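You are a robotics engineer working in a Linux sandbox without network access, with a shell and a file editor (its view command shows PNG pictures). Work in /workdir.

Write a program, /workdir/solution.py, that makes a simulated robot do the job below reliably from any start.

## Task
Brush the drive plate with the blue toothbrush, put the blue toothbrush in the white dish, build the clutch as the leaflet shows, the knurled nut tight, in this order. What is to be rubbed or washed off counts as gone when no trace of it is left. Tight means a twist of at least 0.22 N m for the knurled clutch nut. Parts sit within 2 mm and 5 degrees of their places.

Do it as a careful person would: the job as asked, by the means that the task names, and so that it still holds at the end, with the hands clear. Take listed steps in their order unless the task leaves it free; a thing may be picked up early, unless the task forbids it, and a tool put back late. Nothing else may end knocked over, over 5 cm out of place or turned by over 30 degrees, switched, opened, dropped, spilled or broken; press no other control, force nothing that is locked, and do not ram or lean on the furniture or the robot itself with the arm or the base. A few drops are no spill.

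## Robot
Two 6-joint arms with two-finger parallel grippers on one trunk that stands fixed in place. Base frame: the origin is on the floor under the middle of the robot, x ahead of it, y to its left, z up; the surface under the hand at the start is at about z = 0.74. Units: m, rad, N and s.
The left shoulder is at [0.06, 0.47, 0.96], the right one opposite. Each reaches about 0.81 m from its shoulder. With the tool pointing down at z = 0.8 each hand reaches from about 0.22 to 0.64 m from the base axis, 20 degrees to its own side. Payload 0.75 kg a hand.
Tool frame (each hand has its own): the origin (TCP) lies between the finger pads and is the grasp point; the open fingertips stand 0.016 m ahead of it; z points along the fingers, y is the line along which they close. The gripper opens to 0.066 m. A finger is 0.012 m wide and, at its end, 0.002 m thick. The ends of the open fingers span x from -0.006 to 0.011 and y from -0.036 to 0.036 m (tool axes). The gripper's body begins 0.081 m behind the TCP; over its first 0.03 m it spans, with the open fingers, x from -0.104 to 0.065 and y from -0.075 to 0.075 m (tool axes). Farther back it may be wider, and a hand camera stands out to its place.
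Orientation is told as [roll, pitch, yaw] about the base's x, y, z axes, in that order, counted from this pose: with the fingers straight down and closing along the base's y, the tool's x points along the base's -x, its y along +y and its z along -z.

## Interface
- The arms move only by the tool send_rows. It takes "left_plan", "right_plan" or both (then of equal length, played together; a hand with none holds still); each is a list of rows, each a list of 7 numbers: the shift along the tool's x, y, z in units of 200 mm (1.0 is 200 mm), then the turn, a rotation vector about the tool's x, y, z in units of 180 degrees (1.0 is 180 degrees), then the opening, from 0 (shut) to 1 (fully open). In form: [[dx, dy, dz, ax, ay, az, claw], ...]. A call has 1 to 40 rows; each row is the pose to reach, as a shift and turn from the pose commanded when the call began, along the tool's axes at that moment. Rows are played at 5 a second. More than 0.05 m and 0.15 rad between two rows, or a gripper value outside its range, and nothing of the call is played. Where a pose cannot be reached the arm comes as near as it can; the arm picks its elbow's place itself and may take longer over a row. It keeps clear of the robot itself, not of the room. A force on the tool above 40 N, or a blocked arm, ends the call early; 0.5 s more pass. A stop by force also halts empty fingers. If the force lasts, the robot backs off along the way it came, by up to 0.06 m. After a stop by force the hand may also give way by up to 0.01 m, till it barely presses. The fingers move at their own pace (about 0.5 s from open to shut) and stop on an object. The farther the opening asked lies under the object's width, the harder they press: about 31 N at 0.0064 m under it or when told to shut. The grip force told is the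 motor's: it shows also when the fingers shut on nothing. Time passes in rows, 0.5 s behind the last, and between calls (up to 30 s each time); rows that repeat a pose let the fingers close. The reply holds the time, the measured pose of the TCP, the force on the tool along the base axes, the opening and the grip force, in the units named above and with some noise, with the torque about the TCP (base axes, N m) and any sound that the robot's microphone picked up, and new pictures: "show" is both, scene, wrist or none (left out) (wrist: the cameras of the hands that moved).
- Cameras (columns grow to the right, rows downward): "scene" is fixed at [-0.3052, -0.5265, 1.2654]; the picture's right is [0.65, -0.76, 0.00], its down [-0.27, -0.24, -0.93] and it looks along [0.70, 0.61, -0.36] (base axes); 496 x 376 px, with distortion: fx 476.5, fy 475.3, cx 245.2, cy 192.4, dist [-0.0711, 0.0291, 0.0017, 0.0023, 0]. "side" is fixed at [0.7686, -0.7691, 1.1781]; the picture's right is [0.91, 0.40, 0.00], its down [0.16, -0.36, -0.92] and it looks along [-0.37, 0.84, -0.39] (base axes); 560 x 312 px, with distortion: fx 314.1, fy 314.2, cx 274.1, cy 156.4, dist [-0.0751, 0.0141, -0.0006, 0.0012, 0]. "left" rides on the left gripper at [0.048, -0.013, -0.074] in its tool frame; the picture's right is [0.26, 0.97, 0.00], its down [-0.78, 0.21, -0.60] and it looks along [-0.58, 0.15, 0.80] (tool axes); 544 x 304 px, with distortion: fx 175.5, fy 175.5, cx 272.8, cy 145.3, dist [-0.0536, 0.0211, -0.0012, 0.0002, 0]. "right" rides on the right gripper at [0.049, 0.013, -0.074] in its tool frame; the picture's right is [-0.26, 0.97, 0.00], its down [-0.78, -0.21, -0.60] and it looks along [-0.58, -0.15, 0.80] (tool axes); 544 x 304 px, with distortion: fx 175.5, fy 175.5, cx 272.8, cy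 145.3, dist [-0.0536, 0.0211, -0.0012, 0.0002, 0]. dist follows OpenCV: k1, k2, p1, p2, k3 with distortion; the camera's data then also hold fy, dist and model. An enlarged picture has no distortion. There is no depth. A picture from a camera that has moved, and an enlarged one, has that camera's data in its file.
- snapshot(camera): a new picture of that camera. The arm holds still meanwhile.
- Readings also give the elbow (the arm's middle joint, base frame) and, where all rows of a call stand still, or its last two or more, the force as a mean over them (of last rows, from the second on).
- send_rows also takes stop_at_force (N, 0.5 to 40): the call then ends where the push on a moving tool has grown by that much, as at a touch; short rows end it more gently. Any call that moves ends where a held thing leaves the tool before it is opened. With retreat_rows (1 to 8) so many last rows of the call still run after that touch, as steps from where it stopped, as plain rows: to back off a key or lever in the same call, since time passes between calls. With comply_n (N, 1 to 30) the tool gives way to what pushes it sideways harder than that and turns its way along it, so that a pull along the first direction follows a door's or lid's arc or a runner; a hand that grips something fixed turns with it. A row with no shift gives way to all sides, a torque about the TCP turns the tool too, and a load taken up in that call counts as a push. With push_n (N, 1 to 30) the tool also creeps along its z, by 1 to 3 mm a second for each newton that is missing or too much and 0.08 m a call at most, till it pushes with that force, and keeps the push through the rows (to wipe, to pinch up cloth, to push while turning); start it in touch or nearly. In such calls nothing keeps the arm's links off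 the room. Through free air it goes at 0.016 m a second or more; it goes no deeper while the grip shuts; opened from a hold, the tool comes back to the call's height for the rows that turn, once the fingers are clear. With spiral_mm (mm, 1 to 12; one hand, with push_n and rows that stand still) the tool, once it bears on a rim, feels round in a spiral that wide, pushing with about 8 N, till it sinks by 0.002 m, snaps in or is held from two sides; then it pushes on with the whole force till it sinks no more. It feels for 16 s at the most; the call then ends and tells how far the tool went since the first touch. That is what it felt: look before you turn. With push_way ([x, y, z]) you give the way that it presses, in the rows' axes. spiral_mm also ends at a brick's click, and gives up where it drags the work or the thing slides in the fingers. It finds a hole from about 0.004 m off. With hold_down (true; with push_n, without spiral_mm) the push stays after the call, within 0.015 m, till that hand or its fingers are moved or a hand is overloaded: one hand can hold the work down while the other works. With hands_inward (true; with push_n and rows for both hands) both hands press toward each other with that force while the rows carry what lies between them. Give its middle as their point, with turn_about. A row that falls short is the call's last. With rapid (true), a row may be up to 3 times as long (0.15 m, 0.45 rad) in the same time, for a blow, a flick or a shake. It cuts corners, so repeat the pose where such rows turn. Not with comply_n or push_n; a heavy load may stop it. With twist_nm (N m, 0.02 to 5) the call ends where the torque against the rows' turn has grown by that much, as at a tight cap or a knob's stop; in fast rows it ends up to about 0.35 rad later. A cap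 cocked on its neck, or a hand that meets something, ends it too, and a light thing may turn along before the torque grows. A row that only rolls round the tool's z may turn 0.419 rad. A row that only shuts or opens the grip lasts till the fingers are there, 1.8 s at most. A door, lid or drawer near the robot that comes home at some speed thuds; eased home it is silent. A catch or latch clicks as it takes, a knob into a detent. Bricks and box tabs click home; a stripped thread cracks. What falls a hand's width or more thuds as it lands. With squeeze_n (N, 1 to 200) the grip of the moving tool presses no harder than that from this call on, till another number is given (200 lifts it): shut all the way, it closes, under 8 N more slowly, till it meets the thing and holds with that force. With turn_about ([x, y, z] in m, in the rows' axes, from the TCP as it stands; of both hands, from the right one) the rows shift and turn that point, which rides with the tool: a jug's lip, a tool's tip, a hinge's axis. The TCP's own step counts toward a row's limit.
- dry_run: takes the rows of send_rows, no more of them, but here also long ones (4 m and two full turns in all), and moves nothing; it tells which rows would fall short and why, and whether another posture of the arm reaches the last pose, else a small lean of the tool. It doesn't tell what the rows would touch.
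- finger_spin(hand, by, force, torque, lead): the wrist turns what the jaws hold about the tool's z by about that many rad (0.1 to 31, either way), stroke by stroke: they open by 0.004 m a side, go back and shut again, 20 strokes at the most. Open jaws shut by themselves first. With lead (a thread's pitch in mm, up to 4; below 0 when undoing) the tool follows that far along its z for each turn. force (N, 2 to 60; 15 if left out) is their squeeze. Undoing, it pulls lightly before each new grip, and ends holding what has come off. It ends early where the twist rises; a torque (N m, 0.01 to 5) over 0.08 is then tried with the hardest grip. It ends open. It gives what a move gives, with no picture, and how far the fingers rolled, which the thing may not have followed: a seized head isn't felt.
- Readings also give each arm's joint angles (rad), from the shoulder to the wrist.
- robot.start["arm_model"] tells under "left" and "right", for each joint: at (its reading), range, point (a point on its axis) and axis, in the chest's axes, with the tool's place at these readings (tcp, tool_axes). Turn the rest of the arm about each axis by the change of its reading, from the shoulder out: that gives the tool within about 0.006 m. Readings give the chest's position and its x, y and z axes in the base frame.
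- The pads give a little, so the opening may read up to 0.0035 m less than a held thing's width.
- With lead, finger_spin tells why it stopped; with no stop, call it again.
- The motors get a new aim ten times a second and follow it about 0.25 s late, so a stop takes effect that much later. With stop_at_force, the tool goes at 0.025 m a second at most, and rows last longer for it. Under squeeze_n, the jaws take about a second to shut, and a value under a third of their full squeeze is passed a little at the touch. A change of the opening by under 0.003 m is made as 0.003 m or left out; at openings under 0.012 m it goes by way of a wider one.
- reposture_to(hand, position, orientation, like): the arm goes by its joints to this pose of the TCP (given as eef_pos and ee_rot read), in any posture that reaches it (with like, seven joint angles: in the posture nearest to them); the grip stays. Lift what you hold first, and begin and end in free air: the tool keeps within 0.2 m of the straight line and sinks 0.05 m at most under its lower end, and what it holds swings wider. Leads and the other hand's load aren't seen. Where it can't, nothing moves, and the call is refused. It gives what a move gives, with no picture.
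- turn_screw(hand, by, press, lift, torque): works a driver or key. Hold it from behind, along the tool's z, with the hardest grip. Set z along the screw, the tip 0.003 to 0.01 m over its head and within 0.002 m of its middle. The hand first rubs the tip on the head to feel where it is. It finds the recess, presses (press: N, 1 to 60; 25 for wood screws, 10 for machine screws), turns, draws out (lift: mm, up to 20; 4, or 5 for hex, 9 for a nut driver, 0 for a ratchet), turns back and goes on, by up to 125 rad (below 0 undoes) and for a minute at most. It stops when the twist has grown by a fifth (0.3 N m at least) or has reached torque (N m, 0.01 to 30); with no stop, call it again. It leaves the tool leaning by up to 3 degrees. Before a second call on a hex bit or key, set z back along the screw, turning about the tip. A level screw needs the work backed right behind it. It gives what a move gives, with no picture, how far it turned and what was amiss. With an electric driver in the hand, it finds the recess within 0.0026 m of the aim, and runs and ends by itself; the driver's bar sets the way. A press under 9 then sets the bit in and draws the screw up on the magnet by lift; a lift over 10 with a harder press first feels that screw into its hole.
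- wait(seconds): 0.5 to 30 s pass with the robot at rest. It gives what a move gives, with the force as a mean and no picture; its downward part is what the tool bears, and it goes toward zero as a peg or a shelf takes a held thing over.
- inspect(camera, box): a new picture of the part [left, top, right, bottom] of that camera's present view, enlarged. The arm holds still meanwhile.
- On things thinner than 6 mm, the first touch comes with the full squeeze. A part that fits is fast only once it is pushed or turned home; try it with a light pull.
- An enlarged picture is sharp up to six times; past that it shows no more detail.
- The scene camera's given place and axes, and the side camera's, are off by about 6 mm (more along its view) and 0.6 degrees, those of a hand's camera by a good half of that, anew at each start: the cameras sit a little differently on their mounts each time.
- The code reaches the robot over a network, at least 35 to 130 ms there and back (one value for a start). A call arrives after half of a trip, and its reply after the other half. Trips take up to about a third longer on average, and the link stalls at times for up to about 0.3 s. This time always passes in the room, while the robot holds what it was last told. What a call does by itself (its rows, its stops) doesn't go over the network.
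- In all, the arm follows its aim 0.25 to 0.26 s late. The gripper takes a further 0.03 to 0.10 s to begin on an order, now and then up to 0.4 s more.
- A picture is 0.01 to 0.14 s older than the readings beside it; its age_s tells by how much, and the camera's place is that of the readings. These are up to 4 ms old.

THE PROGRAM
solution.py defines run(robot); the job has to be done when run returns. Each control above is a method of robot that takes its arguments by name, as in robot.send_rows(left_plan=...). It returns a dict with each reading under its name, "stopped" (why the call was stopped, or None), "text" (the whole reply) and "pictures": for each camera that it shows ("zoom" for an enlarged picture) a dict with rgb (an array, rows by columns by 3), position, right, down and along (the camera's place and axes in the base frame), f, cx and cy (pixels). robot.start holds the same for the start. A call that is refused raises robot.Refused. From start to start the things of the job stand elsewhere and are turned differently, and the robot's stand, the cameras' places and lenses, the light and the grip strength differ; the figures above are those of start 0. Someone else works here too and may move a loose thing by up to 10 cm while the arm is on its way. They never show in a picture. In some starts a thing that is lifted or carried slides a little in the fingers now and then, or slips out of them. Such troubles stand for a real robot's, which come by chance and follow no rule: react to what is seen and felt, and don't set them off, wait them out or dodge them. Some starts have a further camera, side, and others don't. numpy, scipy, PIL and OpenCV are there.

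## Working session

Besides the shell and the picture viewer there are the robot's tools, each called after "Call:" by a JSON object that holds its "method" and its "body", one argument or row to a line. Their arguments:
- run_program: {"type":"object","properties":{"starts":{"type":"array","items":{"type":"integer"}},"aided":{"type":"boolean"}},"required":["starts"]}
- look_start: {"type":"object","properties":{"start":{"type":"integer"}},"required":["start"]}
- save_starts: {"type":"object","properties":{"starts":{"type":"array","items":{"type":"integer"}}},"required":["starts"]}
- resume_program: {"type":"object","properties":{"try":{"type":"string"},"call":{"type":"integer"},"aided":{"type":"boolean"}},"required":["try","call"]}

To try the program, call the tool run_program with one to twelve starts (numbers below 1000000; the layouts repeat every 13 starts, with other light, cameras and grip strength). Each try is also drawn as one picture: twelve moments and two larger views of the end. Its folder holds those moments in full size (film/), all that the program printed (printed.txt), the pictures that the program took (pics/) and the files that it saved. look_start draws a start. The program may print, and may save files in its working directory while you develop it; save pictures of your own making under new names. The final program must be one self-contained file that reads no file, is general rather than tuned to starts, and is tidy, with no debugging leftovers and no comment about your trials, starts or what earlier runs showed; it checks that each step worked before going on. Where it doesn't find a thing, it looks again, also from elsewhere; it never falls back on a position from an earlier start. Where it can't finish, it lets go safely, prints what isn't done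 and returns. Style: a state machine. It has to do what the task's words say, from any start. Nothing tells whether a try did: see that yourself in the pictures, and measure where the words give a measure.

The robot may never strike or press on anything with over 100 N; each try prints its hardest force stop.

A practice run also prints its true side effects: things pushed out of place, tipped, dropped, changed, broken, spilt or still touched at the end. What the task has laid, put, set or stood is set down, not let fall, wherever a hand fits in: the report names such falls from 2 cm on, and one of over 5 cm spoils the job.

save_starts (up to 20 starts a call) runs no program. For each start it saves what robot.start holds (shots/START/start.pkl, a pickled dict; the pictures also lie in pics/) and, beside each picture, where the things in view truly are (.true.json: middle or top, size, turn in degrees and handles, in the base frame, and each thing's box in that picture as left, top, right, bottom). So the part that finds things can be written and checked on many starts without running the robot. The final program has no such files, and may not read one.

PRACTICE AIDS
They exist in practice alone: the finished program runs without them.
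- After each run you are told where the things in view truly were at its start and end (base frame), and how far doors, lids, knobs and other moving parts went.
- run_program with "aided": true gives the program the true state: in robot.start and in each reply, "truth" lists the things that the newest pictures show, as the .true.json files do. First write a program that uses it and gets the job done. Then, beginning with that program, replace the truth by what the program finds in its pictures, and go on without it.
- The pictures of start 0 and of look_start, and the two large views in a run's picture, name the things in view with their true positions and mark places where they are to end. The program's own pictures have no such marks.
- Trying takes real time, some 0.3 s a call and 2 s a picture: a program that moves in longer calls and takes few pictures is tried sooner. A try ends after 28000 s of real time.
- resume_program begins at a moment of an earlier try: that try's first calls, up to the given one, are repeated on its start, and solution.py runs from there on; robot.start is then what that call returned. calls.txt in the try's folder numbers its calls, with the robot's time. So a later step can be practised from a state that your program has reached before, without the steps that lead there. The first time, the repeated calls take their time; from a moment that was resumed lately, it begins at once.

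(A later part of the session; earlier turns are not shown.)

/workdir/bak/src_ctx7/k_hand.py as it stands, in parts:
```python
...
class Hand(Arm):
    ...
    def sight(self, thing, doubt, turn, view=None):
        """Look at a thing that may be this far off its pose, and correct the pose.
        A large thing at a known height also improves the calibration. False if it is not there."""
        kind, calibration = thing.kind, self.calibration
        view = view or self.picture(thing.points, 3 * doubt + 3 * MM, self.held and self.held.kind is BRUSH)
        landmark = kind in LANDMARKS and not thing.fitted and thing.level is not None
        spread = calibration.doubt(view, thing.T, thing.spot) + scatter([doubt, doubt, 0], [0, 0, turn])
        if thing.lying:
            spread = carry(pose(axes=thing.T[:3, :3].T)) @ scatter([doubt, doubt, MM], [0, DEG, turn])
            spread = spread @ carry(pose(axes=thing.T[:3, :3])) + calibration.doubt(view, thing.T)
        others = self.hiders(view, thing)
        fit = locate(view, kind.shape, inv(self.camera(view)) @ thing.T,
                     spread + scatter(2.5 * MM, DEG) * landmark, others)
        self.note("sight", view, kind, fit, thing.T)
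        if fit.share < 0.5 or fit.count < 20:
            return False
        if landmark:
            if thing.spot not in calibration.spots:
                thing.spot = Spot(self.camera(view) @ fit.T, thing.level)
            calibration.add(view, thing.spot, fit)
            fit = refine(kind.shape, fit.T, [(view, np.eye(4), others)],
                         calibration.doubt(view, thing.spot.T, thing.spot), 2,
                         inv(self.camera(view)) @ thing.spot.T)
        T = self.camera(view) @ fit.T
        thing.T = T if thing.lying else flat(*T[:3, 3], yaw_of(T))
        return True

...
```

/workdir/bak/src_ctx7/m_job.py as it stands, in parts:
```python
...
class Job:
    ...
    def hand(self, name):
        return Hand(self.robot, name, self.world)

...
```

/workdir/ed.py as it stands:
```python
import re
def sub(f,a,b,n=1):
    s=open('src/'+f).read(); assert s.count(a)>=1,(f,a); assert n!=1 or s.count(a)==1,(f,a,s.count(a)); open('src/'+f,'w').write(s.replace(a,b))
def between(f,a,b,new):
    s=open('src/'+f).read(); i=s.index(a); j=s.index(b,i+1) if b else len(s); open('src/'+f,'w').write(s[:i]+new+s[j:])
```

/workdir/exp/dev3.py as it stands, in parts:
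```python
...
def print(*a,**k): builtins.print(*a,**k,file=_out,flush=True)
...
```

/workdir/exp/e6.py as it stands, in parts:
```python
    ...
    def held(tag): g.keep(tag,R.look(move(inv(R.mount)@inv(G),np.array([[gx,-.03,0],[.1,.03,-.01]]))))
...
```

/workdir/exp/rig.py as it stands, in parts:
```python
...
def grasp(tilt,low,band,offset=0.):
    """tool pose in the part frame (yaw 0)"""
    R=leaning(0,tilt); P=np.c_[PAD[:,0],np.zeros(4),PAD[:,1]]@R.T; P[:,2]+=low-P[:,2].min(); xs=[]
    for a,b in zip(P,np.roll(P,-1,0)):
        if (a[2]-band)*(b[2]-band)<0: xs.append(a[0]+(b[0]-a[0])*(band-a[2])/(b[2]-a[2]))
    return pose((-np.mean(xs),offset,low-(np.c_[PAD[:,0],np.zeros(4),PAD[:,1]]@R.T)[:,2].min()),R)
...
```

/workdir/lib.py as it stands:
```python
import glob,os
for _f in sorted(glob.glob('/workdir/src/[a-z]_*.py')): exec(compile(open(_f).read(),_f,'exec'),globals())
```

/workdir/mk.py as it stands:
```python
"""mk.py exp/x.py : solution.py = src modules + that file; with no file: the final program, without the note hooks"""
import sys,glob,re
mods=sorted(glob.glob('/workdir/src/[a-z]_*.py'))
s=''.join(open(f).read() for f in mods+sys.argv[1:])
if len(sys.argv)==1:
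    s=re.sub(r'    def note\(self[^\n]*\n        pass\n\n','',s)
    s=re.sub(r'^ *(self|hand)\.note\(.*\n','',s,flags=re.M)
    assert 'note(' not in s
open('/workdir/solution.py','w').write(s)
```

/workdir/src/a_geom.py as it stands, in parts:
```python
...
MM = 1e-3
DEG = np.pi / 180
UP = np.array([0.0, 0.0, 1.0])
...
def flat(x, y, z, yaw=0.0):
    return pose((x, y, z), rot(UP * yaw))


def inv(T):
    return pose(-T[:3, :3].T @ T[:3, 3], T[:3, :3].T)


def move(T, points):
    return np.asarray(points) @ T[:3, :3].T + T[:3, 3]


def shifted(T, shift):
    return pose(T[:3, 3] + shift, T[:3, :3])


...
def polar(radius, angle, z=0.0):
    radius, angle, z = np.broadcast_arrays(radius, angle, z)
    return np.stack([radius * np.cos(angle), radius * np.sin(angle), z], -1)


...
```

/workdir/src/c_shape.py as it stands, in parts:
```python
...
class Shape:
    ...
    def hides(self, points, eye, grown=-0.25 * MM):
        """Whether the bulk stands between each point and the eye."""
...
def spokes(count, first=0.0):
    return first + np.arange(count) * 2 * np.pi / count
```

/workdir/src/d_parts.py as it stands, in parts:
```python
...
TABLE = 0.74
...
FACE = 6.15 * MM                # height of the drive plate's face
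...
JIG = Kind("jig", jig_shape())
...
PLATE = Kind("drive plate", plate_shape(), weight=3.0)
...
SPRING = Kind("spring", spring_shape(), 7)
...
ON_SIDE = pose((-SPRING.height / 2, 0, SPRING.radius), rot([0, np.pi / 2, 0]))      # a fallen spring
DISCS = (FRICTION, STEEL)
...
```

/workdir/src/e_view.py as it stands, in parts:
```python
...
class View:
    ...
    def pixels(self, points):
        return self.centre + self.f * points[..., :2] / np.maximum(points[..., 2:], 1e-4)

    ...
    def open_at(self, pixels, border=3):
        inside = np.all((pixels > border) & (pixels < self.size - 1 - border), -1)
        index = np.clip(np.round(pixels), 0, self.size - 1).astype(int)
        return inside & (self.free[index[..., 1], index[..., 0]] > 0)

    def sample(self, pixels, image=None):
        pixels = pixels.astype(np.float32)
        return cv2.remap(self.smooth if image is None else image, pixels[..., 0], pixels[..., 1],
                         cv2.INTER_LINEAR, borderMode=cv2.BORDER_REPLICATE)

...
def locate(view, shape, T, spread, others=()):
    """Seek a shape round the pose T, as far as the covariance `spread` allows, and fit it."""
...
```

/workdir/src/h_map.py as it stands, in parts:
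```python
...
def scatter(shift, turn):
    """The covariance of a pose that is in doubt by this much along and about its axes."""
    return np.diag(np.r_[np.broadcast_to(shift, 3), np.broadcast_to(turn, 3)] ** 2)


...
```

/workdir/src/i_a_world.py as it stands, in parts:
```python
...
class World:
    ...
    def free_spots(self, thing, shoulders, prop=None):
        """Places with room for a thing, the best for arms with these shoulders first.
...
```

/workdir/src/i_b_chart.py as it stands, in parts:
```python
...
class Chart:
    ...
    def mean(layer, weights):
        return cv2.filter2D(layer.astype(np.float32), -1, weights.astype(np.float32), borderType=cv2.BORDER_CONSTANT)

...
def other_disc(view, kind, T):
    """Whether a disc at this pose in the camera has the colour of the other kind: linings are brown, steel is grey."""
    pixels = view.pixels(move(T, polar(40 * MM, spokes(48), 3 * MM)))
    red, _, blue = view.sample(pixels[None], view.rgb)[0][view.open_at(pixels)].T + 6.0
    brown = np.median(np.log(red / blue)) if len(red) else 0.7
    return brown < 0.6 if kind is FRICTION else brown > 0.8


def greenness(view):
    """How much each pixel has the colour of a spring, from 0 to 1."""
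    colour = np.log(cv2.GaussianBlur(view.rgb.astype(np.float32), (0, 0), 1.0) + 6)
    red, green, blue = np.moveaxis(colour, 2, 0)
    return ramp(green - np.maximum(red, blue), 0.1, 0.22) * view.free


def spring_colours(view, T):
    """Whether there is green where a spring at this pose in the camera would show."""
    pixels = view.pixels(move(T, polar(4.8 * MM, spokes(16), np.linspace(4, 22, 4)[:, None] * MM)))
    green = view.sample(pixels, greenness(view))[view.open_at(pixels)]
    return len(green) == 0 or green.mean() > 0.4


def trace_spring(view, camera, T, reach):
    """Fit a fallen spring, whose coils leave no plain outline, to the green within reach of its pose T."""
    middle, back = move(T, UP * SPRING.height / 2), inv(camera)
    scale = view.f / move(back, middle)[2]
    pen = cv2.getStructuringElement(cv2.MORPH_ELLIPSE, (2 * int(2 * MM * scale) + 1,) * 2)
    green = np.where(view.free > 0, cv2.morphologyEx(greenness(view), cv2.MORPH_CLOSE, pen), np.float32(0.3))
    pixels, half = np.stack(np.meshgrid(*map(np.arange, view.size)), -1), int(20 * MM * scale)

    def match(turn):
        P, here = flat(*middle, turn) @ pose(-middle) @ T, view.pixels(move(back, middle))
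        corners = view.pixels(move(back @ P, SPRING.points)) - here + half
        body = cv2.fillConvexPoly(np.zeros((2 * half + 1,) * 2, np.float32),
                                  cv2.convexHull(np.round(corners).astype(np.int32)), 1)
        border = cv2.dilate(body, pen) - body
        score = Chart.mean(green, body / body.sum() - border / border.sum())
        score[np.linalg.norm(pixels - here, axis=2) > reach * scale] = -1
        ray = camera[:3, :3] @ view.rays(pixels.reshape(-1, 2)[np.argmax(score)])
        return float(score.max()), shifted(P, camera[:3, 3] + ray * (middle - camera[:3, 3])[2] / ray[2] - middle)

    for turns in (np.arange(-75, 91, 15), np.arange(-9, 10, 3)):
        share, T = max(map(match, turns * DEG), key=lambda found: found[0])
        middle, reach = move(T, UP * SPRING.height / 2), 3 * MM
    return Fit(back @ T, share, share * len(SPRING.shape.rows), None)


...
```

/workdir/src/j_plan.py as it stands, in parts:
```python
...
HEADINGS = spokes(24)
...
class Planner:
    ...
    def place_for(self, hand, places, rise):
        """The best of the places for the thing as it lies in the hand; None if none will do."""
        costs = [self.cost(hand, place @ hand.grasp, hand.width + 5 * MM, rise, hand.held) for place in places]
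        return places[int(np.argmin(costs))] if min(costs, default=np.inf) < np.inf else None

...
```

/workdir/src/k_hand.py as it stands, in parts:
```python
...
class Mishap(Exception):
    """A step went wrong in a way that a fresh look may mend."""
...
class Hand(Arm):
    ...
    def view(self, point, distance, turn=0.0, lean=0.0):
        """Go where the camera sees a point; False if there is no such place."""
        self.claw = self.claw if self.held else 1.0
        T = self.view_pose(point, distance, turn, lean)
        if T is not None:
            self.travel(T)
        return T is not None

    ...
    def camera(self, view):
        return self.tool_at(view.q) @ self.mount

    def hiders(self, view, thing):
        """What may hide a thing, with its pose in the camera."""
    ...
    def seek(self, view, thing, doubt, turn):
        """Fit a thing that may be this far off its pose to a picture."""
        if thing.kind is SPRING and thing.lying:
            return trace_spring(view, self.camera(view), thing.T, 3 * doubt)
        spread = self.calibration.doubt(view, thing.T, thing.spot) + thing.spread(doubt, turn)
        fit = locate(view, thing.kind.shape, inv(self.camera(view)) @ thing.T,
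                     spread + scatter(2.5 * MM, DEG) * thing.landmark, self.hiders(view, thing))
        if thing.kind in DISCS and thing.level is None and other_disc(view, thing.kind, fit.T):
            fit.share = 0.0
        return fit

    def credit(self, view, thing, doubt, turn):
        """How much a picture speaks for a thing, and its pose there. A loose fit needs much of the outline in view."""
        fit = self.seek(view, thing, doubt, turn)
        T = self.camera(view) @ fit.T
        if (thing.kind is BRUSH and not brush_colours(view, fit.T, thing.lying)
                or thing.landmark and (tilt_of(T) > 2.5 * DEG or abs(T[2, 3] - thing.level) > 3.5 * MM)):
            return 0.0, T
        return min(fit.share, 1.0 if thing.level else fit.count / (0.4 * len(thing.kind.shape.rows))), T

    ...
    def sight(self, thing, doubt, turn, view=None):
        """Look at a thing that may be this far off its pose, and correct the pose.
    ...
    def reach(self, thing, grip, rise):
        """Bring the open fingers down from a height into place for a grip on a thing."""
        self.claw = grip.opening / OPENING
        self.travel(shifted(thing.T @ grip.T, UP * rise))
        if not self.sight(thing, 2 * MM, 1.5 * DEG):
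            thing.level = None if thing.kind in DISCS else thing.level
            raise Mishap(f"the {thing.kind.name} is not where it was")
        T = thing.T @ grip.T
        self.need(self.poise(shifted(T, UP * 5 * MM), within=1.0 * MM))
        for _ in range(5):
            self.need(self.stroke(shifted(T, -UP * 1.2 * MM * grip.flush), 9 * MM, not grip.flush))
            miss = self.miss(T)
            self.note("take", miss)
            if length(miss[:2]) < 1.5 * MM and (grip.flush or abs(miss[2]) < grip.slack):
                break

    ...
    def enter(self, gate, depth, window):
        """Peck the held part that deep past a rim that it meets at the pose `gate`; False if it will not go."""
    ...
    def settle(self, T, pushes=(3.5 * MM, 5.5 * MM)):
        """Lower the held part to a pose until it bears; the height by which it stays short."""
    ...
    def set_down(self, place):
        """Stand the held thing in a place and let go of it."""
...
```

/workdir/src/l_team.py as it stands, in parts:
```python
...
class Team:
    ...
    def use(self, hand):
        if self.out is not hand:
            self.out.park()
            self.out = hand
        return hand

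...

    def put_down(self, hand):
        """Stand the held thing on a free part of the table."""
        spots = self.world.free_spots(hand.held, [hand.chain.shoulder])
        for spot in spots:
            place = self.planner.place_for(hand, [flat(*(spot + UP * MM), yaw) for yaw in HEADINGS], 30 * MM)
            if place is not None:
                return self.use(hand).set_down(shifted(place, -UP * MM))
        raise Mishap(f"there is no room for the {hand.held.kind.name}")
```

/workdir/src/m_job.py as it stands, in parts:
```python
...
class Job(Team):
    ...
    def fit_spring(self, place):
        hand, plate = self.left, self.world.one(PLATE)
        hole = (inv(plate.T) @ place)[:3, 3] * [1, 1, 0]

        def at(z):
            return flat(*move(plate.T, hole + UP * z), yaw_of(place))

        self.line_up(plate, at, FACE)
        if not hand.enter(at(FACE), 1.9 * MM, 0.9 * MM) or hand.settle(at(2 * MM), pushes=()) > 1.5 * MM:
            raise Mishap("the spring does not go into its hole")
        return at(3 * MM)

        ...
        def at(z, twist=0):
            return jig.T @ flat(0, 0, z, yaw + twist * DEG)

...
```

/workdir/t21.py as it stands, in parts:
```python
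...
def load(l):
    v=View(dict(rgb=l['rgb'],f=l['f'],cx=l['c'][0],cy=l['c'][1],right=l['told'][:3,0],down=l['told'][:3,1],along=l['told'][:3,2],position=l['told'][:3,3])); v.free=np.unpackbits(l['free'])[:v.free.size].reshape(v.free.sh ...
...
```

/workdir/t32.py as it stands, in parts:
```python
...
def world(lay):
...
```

View /workdir/v/a.png

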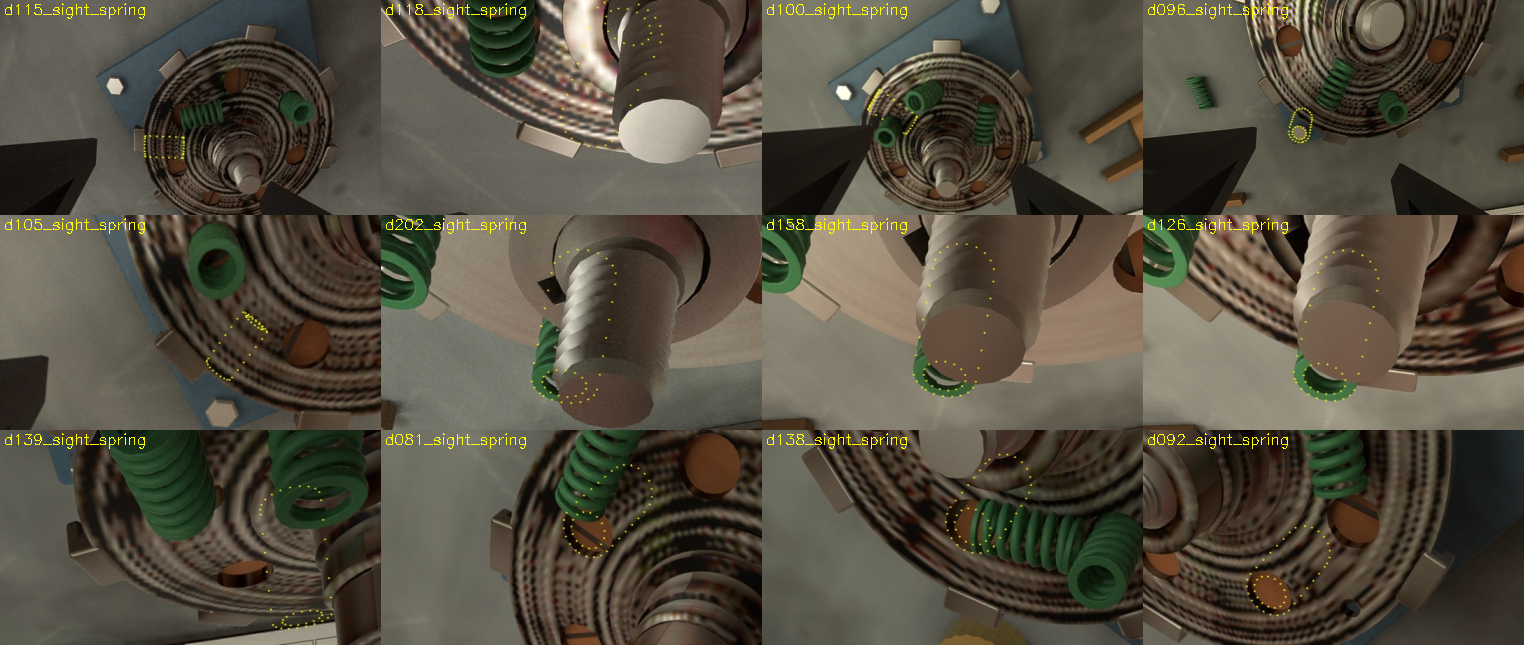

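```bash
cd /workdir && cat > e1.py <<'EOF'
from ed import *
between('i_b_chart.py','def spring_colours(','def trace_spring(','''def spring_colours(view, T, others):
    """Whether there is green where a spring at this pose in the camera would show past the others."""
    points = move(T, polar(4.8 * MM, spokes(16), np.linspace(4, 22, 4)[:, None] * MM)).reshape(-1, 3)
    shown = view.open_at(view.pixels(points))
    for other, place in others:
        shown &= ~other.hides(move(inv(place), points), inv(place)[:3, 3], 0.4 * MM)
    return shown.sum() < 6 or view.sample(view.pixels(points)[None], greenness(view))[0, shown].mean() > 0.35


''')
between('k_hand.py','''        fit = locate(view, thing.kind.shape, inv(self.camera(view)) @ thing.T,''','''    def credit(''','''        others = self.hiders(view, thing)
        fit = locate(view, thing.kind.shape, inv(self.camera(view)) @ thing.T,
                     spread + scatter(2.5 * MM, DEG) * thing.landmark, others)
        if thing.level is None and (thing.kind in DISCS and other_disc(view, thing.kind, fit.T)
                                    or thing.kind is SPRING and not spring_colours(view, fit.T, others)):
            fit.share = 0.0
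        return fit

''')
sub('k_hand.py','''        if not self.sight(thing, 2 * MM, 1.5 * DEG):
            thing.level''','''        half_hidden = thing.kind is SPRING and thing.lying
        if not (self.sight(thing, 2 * MM, 1.5 * DEG) or half_hidden):
            thing.level''')
sub('m_job.py','''        if not hand.enter(at(FACE), 1.9 * MM, 0.9 * MM) or hand.settle(at(2 * MM), pushes=()) > 1.5 * MM:
''','''        leeway = (1.5 if self.misfits < 2 else 2.3) * MM
        if not hand.enter(at(FACE), 1.9 * MM, 0.9 * MM) or hand.settle(at(2 * MM), pushes=()) > leeway:
''')
between('l_team.py','    def put_down(',None,'''    def put_down(self, hand):
        """Stand the held thing on a free part of the table. A spring that cannot be stood is laid."""
        ways = [np.eye(4)]
        if hand.held.kind is SPRING:
            ways.append(ON_SIDE @ flat(0, 0, 0, -np.arctan2(hand.grasp[1, 2], hand.grasp[0, 2])))
        for way, spot in product(ways, self.world.free_spots(hand.held, [hand.chain.shoulder])):
            place = self.planner.place_for(hand, [flat(*(spot + UP * MM), yaw) @ way for yaw in HEADINGS], 30 * MM)
            if place is not None:
                return self.use(hand).set_down(shifted(place, -UP * MM))
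        raise Mishap(f"there is no room for the {hand.held.kind.name}")
''')
EOF
python3 e1.py; grep -n "import\|ON_SIDE" src/*.py; grep -n -A32 "def fallen_grips" src/*.py; grep -n -A25 "def free_spots" src/*.py; grep -n -A22 "def place_for" src/*.py; grep -n -A16 "def stands" src/*.py
```

```text
src/a_geom.py:8:from functools import cache
src/a_geom.py:9:from itertools import product
src/a_geom.py:11:import cv2
src/a_geom.py:12:import numpy as np
src/a_geom.py:13:from scipy.spatial import cKDTree
src/a_geom.py:14:from scipy.spatial.transform import Rotation
src/d_parts.py:203:ON_SIDE = pose((-SPRING.height / 2, 0, SPRING.radius), rot([0, np.pi / 2, 0]))      # a fallen spring
src/i_a_world.py:57:            return [] if self.lying else [(flat(*self.T[:3, 3], bearing + np.pi) @ ON_SIDE, self.level)]
src/i_a_world.py:146:                spring.T, spring.level = T @ ON_SIDE, T[2, 3]
src/j_plan.py:183:            stands += [stand @ flat(0, 0, 0, yaw) @ ON_SIDE for stand in stands for yaw in HEADINGS[::2]]
src/l_team.py:126:            ways.append(ON_SIDE @ flat(0, 0, 0, -np.arctan2(hand.grasp[1, 2], hand.grasp[0, 2])))
src/j_plan.py:47:def fallen_grips(spring):
src/j_plan.py-48-    """A well slanted hand can stand a fallen spring up. A steep one fits in more places, across
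src/j_plan.py-49-    the spring or end to end, but can only lay it down elsewhere."""
src/j_plan.py-50-    ground = inv(spring.T) @ spring.ground
src/j_plan.py-51-
src/j_plan.py-52-    def grip(along, heading, tilt, width, gap, cost):
src/j_plan.py-53-        T = ground @ pinch(np.array([along * MM, 0, SPRING.radius]), heading, tilt, 1.5 * MM)
src/j_plan.py-54-        return Grip(T, width * MM, gap * MM, cost)
src/j_plan.py-55-
src/j_plan.py-56-    grips = [grip(3.7, np.pi, tilt, 10.4, gap, 8 - gap) for gap in (8, 5) for tilt in np.arange(35, 60, 5) * DEG]
src/j_plan.py-57-    for heading, tilt in product(spokes(2), TILTS[[0, 1, 2, 4, 6]]):
src/j_plan.py-58-        grips += [grip(along, heading, tilt, 10.4, 4.5, 4 + abs(along) / 2 + tilt) for along in (0, -4, 4, -8, 8)]
src/j_plan.py-59-        grips.append(grip(0, heading + np.pi / 2, tilt, 22, 4.5, 9 + tilt))
src/j_plan.py-60-    return sorted(grips, key=lambda grip: grip.cost)
src/j_plan.py-61-
src/j_plan.py-62-
src/j_plan.py-63-@cache
src/j_plan.py-64-def usual_grips(kind):
src/j_plan.py-65-    if kind is BRUSH:
src/j_plan.py-66-        grips = [Grip(pinch(BRUSH_HOLD, heading, tilt, 11 * MM), 12 * MM, 10 * MM, tilt ** 2 + 2 * heading, 1.3 * MM)
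src/j_plan.py-67-                 for tilt in TILTS[:6] for heading in spokes(2)]
src/j_plan.py-68-    elif kind in DISCS:
src/j_plan.py-69-        grips = wall_grips(kind)
src/j_plan.py-70-    else:
src/j_plan.py-71-        width, gap, slack, holds = ROUND_GRIPS[kind]
src/j_plan.py-72-        grips = [Grip(pinch((0, 0, hold * MM), heading, tilt, low * MM), width * MM, gap * MM,
src/j_plan.py-73-                      cost + 2 * tilt ** 2, slack * MM)
src/j_plan.py-74-                 for low, hold, cost in holds for tilt in TILTS for heading in HEADINGS]
src/j_plan.py-75-    return sorted(grips, key=lambda grip: grip.cost)
src/j_plan.py-76-
src/j_plan.py-77-
src/j_plan.py-78-def wall_grips(kind):
src/j_plan.py-79-    """A disc is too wide for the hand, so it is taken by its wall: one finger goes into its bore.
src/i_a_world.py:159:    def free_spots(self, thing, shoulders, prop=None):
src/i_a_world.py-160-        """Places with room for a thing, the best for arms with these shoulders first.
src/i_a_world.py-161-        With a prop, they are those at which the thing overlaps its rim."""
src/i_a_world.py-162-        taken = np.vstack([other.points[:, :2] for other in self.things if other not in (thing, prop)])
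src/i_a_world.py-163-        outline = outline_of(self.ground)
src/i_a_world.py-164-        spots = np.mgrid[0.2:0.8:0.01, -0.6:0.7:0.01].reshape(2, -1).T
src/i_a_world.py-165-        if prop:
src/i_a_world.py-166-            spots = (prop.middle + polar(95 * MM, spokes(48)))[:, :2]
src/i_a_world.py-167-        spots = spots[[cv2.pointPolygonTest(outline, tuple(spot.tolist()), False) > 0 for spot in spots]]
src/i_a_world.py-168-        room = cKDTree(taken).query(spots)[0] - thing.kind.radius
src/i_a_world.py-169-        far = np.max([np.linalg.norm(spots - shoulder[:2], axis=1) for shoulder in shoulders], 0)
src/i_a_world.py-170-        cost = 4 * (1 - room / 0.035).clip(0) ** 2 + ((far - 0.5) / 0.1).clip(0) ** 2
src/i_a_world.py-171-        chosen = []
src/i_a_world.py-172-        for index in np.argsort(cost):
src/i_a_world.py-173-            if room[index] > 4 * MM and all(length(spots[index] - spot[:2]) > 0.025 for spot in chosen):
src/i_a_world.py-174-                chosen.append(np.r_[spots[index], TABLE])
src/i_a_world.py-175-            if len(chosen) == 6:
src/i_a_world.py-176-                break
src/i_a_world.py-177-        return chosen
src/i_a_world.py-178-
src/i_a_world.py-179-
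src/i_a_world.py-180-def outline_of(points):
src/i_a_world.py-181-    return cv2.convexHull(points[:, :2].astype(np.float32))
src/i_a_world.py-182-
src/i_a_world.py-183-
src/i_a_world.py-184-def within(points, place):
src/j_plan.py:173:    def place_for(self, hand, places, rise):
src/j_plan.py-174-        """The best of the places for the thing as it lies in the hand; None if none will do."""
src/j_plan.py-175-        costs = [self.cost(hand, place @ hand.grasp, hand.width + 5 * MM, rise, hand.held) for place in places]
src/j_plan.py-176-        return places[int(np.argmin(costs))] if min(costs, default=np.inf) < np.inf else None
src/j_plan.py-177-
src/j_plan.py-178-    def stands(self, thing, shoulders):
src/j_plan.py-179-        """The poses in which a thing may be put by. A disc may also lean on the drive plate's rim,
src/j_plan.py-180-        which leaves room for the fingertips beneath it, and a fallen spring may stay on its side."""
src/j_plan.py-181-        stands = [flat(*spot) for spot in self.world.free_spots(thing, shoulders)]
src/j_plan.py-182-        if thing.lying:
src/j_plan.py-183-            stands += [stand @ flat(0, 0, 0, yaw) @ ON_SIDE for stand in stands for yaw in HEADINGS[::2]]
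src/j_plan.py-184-        for plate in self.world.all(PLATE) if thing.kind in DISCS else []:
src/j_plan.py-185-            for spot in self.world.free_spots(thing, shoulders, plate):
src/j_plan.py-186-                stands.append(pose(spot + UP * 50 * MM * LEAN, rot(unit(np.cross(plate.middle - spot, UP)) * LEAN)))
src/j_plan.py-187-        return stands
src/j_plan.py-188-
src/j_plan.py-189-    def shift(self, hand, thing, user, onward, limit=np.inf):
src/j_plan.py-190-        """The grip and the place with which a hand best puts a part ready for its user, and their cost.
src/j_plan.py-191-        onward(part, limit) tells the cost of the work that is to follow."""
src/j_plan.py-192-        best, period = (None, None, np.inf), thing.kind.shape.period or HEADINGS[1]
src/j_plan.py-193-        least = self.best(hand, thing, lambda grip: (0.0, None), limit)[2]
src/j_plan.py-194-        for stand, first in product(self.stands(thing, [hand.chain.shoulder, user.chain.shoulder]),
src/j_plan.py-195-                                    np.arange(0, period - 0.01, max(HEADINGS[1], period / 12))):
src/j_plan.py:178:    def stands(self, thing, shoulders):
src/j_plan.py-179-        """The poses in which a thing may be put by. A disc may also lean on the drive plate's rim,
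src/j_plan.py-180-        which leaves room for the fingertips beneath it, and a fallen spring may stay on its side."""
src/j_plan.py-181-        stands = [flat(*spot) for spot in self.world.free_spots(thing, shoulders)]
src/j_plan.py-182-        if thing.lying:
src/j_plan.py-183-            stands += [stand @ flat(0, 0, 0, yaw) @ ON_SIDE for stand in stands for yaw in HEADINGS[::2]]
src/j_plan.py-184-        for plate in self.world.all(PLATE) if thing.kind in DISCS else []:
src/j_plan.py-185-            for spot in self.world.free_spots(thing, shoulders, plate):
src/j_plan.py-186-                stands.append(pose(spot + UP * 50 * MM * LEAN, rot(unit(np.cross(plate.middle - spot, UP)) * LEAN)))
src/j_plan.py-187-        return stands
src/j_plan.py-188-
src/j_plan.py-189-    def shift(self, hand, thing, user, onward, limit=np.inf):
src/j_plan.py-190-        """The grip and the place with which a hand best puts a part ready for its user, and their cost.
src/j_plan.py-191-        onward(part, limit) tells the cost of the work that is to follow."""
src/j_plan.py-192-        best, period = (None, None, np.inf), thing.kind.shape.period or HEADINGS[1]
src/j_plan.py-193-        least = self.best(hand, thing, lambda grip: (0.0, None), limit)[2]
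src/j_plan.py-194-        for stand, first in product(self.stands(thing, [hand.chain.shoulder, user.chain.shoulder]),
```

```bash
cd /workdir && cp -r src bak/src_ctx22a && python3 mk.py exp/dev3.py && cat > t57.py <<'EOF'
from t50 import *
from t21 import load
for run,i,jig in (('048_start79',126,None),('041_start79',158,None),('034_start66',202,None),('050_start110',141,None),('050_start104',92,None)):
    D=pickle.load(open(f'runs/{run}/log.pkl','rb'))['log']; l=D[i]; v=load(l)
    p=[x for x in D[:i] if x['tag']=='sight_drive plate'][-1]; P=p['cam']@p['Ts'][0]
    others=[(JIG.shape,inv(l['cam'])@flat(*P[:2,3],TABLE)),(PLATE.shape,inv(l['cam'])@P)]
    print(run,i,spring_colours(v,l['Ts'][0],others),spring_colours(v,l['Ts'][0],[]))
import glob
n=bad=0
for f in sorted(glob.glob('runs/04[018]*/log.pkl')):
    D=pickle.load(open(f,'rb'))['log']
    for i,l in enumerate(D):
        if l['tag']=='sight_spring' and l.get('by')=='sits' and l['share']>.5:
            p=[x for x in D[:i] if x['tag']=='sight_drive plate'][-1]; P=p['cam']@p['Ts'][0]
            others=[(JIG.shape,inv(l['cam'])@flat(*P[:2,3],TABLE)),(PLATE.shape,inv(l['cam'])@P)]
            n+=1; bad+=not spring_colours(load(l),l['Ts'][0],others)
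print(n,bad)
EOF
timeout 100 python3 t57.py; python3 mk.py exp/dev3.py exp/top.py
```

```text
048_start79 126 True False
041_start79 158 True False
034_start66 202 True False
050_start110 141 False False
050_start104 92 False False
85 0
```

Call:
{"method": "run_program", "body": {
  "starts": [110,111,105,112,106],
  "aided": true
}}

```text
start 110: the program ran to its end; ended at 1266 s after 566 calls; force stops 0; side effects: none; picture: runs/052_start110/film.png
truly, at the start (base frame, m): blue toothbrush middle [0.465, -0.188, 0.755], turned 17.0 degrees; drive plate middle [0.339, -0.005, 0.757], turned -13.0 degrees; brush dish top [0.481, -0.346, 0.744], turned -78.0 degrees; friction disc middle [0.508, 0.297, 0.756], turned -107.0 degrees; steel disc middle [0.525, -0.071, 0.755], turned -101.0 degrees; friction disc middle [0.528, 0.487, 0.756], turned -106.0 degrees; clutch spring middle [0.355, 0.419, 0.751], turned -110.0 degrees; clutch spring middle [0.571, 0.395, 0.751], turned 54.0 degrees; clutch spring middle [0.367, 0.595, 0.751], turned 98.0 degrees; clutch spring middle [0.607, 0.346, 0.751], turned 94.0 degrees; clutch spring middle [0.401, 0.343, 0.751], turned 13.0 degrees; clutch spring middle [0.361, 0.107, 0.751], turned -177.0 degrees; clutch spring middle [0.604, 0.126, 0.751], turned -35.0 degrees; spring cover middle [0.333, 0.222, 0.746], turned -107.0 degrees; knurled clutch nut middle [0.323, 0.326, 0.747], turned -62.0 degrees; brush rest middle [0.445, -0.195, 0.748], turned 17.0 degrees
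truly, at the end (base frame, m): blue toothbrush middle [0.465, -0.188, 0.755], turned 17.0 degrees; drive plate middle [0.47, 0.12, 0.809], turned -90.0 degrees; brush dish top [0.481, -0.346, 0.744], turned -78.0 degrees; friction disc middle [0.47, 0.12, 0.788], turned -135.0 degrees; steel disc middle [0.47, 0.12, 0.791], turned -31.0 degrees; friction disc middle [0.47, 0.12, 0.793], turned -137.0 degrees; clutch spring middle [0.466, 0.082, 0.806], turned -56.0 degrees; clutch spring middle [0.434, 0.132, 0.806], turned -2.0 degrees; clutch spring middle [0.497, 0.094, 0.806], turned 148.0 degrees; clutch spring middle [0.457, 0.156, 0.806], turned 92.0 degrees; clutch spring middle [0.49, 0.153, 0.806], turned 102.0 degrees; clutch spring middle [0.438, 0.099, 0.806], turned -135.0 degrees; clutch spring middle [0.508, 0.125, 0.806], turned -67.0 degrees; spring cover middle [0.333, 0.222, 0.746], turned -107.0 degrees; knurled clutch nut middle [0.323, 0.326, 0.747], turned -62.0 degrees; wooden rest middle [0.528, 0.487, 0.747], turned -106.0 degrees

start 111: the program ran to its end; ended at 1495 s after 628 calls; force stops 0; side effects: none; picture: runs/052_start111/film.png
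truly, at the start (base frame, m): blue toothbrush middle [0.438, -0.199, 0.755], turned -2.0 degrees; drive plate middle [0.358, -0.05, 0.757], turned 122.0 degrees; brush dish top [0.439, -0.312, 0.744], turned -78.0 degrees; friction disc middle [0.583, 0.262, 0.756], turned -92.0 degrees; steel disc middle [0.556, -0.103, 0.755], turned -84.0 degrees; friction disc middle [0.551, 0.5, 0.756], turned -71.0 degrees; clutch spring middle [0.662, 0.23, 0.751], turned -114.0 degrees; clutch spring middle [0.533, 0.373, 0.751], turned 74.0 degrees; clutch spring middle [0.373, 0.439, 0.751], turned -143.0 degrees; clutch spring middle [0.435, 0.417, 0.751], turned 108.0 degrees; clutch spring middle [0.684, 0.355, 0.751], turned -84.0 degrees; clutch spring middle [0.352, 0.5, 0.751], turned 101.0 degrees; clutch spring middle [0.403, 0.455, 0.751], turned 3.0 degrees; spring cover middle [0.432, 0.319, 0.746], turned -56.0 degrees; knurled clutch nut middle [0.636, 0.151, 0.747], turned -5.0 degrees; wooden rest middle [0.583, 0.262, 0.747], turned -92.0 degrees
truly, at the end (base frame, m): blue toothbrush middle [0.438, -0.199, 0.755], turned -2.0 degrees; drive plate middle [0.52, 0.12, 0.809], turned -90.0 degrees; brush dish top [0.439, -0.312, 0.744], turned -78.0 degrees; friction disc middle [0.52, 0.12, 0.788], turned -135.0 degrees; steel disc middle [0.519, 0.12, 0.791], turned -90.0 degrees; friction disc middle [0.52, 0.12, 0.793], turned -135.0 degrees; clutch spring middle [0.548, 0.094, 0.806], turned -130.0 degrees; clutch spring middle [0.484, 0.13, 0.806], turned 41.0 degrees; clutch spring middle [0.489, 0.098, 0.806], turned 135.0 degrees; clutch spring middle [0.506, 0.155, 0.806], turned 76.0 degrees; clutch spring middle [0.518, 0.082, 0.806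], turned -97.0 degrees; clutch spring middle [0.557, 0.126, 0.806], turned 59.0 degrees; clutch spring middle [0.538, 0.153, 0.806], turned -135.0 degrees; spring cover middle [0.432, 0.319, 0.746], turned -56.0 degrees; knurled clutch nut middle [0.636, 0.151, 0.747], turned -5.0 degrees; white dish middle [0.439, -0.312, 0.75], turned -78.0 degrees

start 105: the program ran to its end; ended at 1180 s after 489 calls; force stops 0; side effects: none; picture: runs/052_start105/film.png
truly, at the start (base frame, m): blue toothbrush middle [0.496, -0.244, 0.755], turned 8.0 degrees; drive plate middle [0.462, -0.095, 0.757], turned 88.0 degrees; brush dish top [0.587, -0.354, 0.744], turned -98.0 degrees; friction disc middle [0.712, 0.212, 0.756], turned -92.0 degrees; steel disc middle [0.697, -0.146, 0.755], turned -104.0 degrees; friction disc middle [0.658, 0.427, 0.756], turned -95.0 degrees; clutch spring middle [0.639, 0.319, 0.751], turned 85.0 degrees; clutch spring middle [0.52, 0.155, 0.751], turned 108.0 degrees; clutch spring middle [0.475, 0.053, 0.751], turned -147.0 degrees; clutch spring middle [0.593, -0.034, 0.751], turned -94.0 degrees; clutch spring middle [0.451, 0.093, 0.751], turned 21.0 degrees; clutch spring middle [0.409, 0.363, 0.751], turned -124.0 degrees; clutch spring middle [0.529, 0.0, 0.751], turned -37.0 degrees; spring cover middle [0.546, 0.243, 0.746], turned -2.0 degrees; knurled clutch nut middle [0.453, 0.307, 0.747], turned -17.0 degrees; brush rest middle [0.475, -0.247, 0.748], turned 8.0 degrees
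truly, at the end (base frame, m): blue toothbrush middle [0.496, -0.244, 0.755], turned 8.0 degrees; drive plate middle [0.62, 0.07, 0.809], turned -90.0 degrees; brush dish top [0.587, -0.354, 0.744], turned -98.0 degrees; friction disc middle [0.62, 0.07, 0.788], turned -90.0 degrees; steel disc middle [0.62, 0.069, 0.791], turned -151.0 degrees; friction disc middle [0.62, 0.071, 0.793], turned 179.0 degrees; clutch spring middle [0.606, 0.106, 0.806], turned 24.0 degrees; clutch spring middle [0.639, 0.103, 0.806], turned 46.0 degrees; clutch spring middle [0.589, 0.049, 0.806], turned 152.0 degrees; clutch spring middle [0.648, 0.044, 0.806], turned 162.0 degrees; clutch spring middle [0.618, 0.032, 0.806], turned -25.0 degrees; clutch spring middle [0.658, 0.075, 0.806], turned 54.0 degrees; clutch spring middle [0.584, 0.082, 0.806], turned -20.0 degrees; spring cover middle [0.546, 0.243, 0.746], turned -2.0 degrees; knurled clutch nut middle [0.453, 0.307, 0.747], turned -17.0 degrees; brush rest middle [0.475, -0.247, 0.748], turned 8.0 degrees

start 112: the program ran to its end; ended at 853 s after 356 calls; force stops 1, the hardest at 40 N; side effects: clutch spring is still touched; picture: runs/052_start112/film.png
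truly, at the start (base frame, m): blue toothbrush middle [0.433, -0.212, 0.755], turned 7.0 degrees; drive plate middle [0.406, -0.075, 0.757], turned 175.0 degrees; brush dish top [0.492, -0.329, 0.744], turned -84.0 degrees; friction disc middle [0.62, 0.299, 0.756], turned -79.0 degrees; steel disc middle [0.608, -0.097, 0.755], turned -103.0 degrees; friction disc middle [0.537, 0.466, 0.756], turned -94.0 degrees; clutch spring middle [0.279, 0.095, 0.751], turned -82.0 degrees; clutch spring middle [0.321, 0.332, 0.751], turned 2.0 degrees; clutch spring middle [0.327, 0.399, 0.751], turned 73.0 degrees; clutch spring middle [0.653, 0.209, 0.751], turned 132.0 degrees; clutch spring middle [0.318, 0.135, 0.751], turned 18.0 degrees; clutch spring middle [0.419, 0.44, 0.751], turned 6.0 degrees; clutch spring middle [0.409, 0.356, 0.751], turned 123.0 degrees; spring cover middle [0.389, 0.225, 0.746], turned -163.0 degrees; knurled clutch nut middle [0.365, 0.055, 0.747], turned -152.0 degrees; brush rest middle [0.412, -0.215, 0.748], turned 8.0 degrees
truly, at the end (base frame, m): blue toothbrush middle [0.433, -0.212, 0.755], turned 7.0 degrees; drive plate middle [0.52, 0.12, 0.809], turned -89.0 degrees; brush dish top [0.492, -0.329, 0.744], turned -84.0 degrees; friction disc middle [0.52, 0.12, 0.788], turned -90.0 degrees; steel disc middle [0.52, 0.12, 0.791], turned 90.0 degrees; friction disc middle [0.52, 0.12, 0.793], turned -135.0 degrees; clutch spring middle [0.287, 0.07, 0.89], turned 81.0 degrees; clutch spring middle [0.321, 0.332, 0.751], turned 2.0 degrees; clutch spring middle [0.327, 0.399, 0.751], turned 73.0 degrees; clutch spring middle [0.518, 0.081, 0.806], turned 146.0 degrees; clutch spring middle [0.327, 0.123, 0.746], turned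 33.0 degrees; clutch spring middle [0.419, 0.44, 0.751], turned 6.0 degrees; clutch spring middle [0.409, 0.356, 0.751], turned 123.0 degrees; spring cover middle [0.389, 0.225, 0.746], turned -163.0 degrees; knurled clutch nut middle [0.365, 0.055, 0.747], turned -152.0 degrees; white dish middle [0.492, -0.329, 0.75], turned -84.0 degrees

start 106: the program ran to its end; ended at 1223 s after 549 calls; force stops 0; side effects: none; picture: runs/052_start106/film.png
truly, at the start (base frame, m): blue toothbrush middle [0.462, -0.114, 0.755], turned -8.0 degrees; drive plate middle [0.371, 0.003, 0.757], turned -89.0 degrees; brush dish top [0.495, -0.28, 0.744], turned -87.0 degrees; friction disc middle [0.54, 0.347, 0.756], turned -101.0 degrees; steel disc middle [0.545, -0.008, 0.755], turned -91.0 degrees; friction disc middle [0.557, 0.535, 0.756], turned -97.0 degrees; clutch spring middle [0.316, 0.532, 0.751], turned 36.0 degrees; clutch spring middle [0.382, 0.439, 0.751], turned 0.0 degrees; clutch spring middle [0.549, 0.113, 0.751], turned -105.0 degrees; clutch spring middle [0.286, 0.372, 0.751], turned -103.0 degrees; clutch spring middle [0.434, 0.36, 0.751], turned 1.0 degrees; clutch spring middle [0.38, 0.307, 0.751], turned -161.0 degrees; clutch spring middle [0.36, 0.647, 0.751], turned -68.0 degrees; spring cover middle [0.283, 0.278, 0.746], turned -120.0 degrees; knurled clutch nut middle [0.275, 0.128, 0.747], turned 34.0 degrees; brush rest middle [0.441, -0.111, 0.748], turned -8.0 degrees
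truly, at the end (base frame, m): blue toothbrush middle [0.462, -0.114, 0.755], turned -8.0 degrees; drive plate middle [0.47, 0.171, 0.809], turned -91.0 degrees; brush dish top [0.495, -0.28, 0.744], turned -87.0 degrees; friction disc middle [0.47, 0.17, 0.793], turned -135.0 degrees; steel disc middle [0.47, 0.17, 0.791], turned 150.0 degrees; friction disc middle [0.47, 0.17, 0.788], turned -132.0 degrees; clutch spring middle [0.467, 0.133, 0.806], turned -25.0 degrees; clutch spring middle [0.434, 0.182, 0.806], turned -30.0 degrees; clutch spring middle [0.438, 0.15, 0.806], turned 136.0 degrees; clutch spring middle [0.497, 0.144, 0.806], turned -119.0 degrees; clutch spring middle [0.457, 0.207, 0.806], turned 90.0 degrees; clutch spring middle [0.49, 0.203, 0.806], turned -161.0 degrees; clutch spring middle [0.507, 0.176, 0.806], turned -131.0 degrees; spring cover middle [0.283, 0.278, 0.746], turned -120.0 degrees; knurled clutch nut middle [0.275, 0.128, 0.747], turned 34.0 degrees; wooden rest middle [0.557, 0.534, 0.747], turned -97.0 degrees
```

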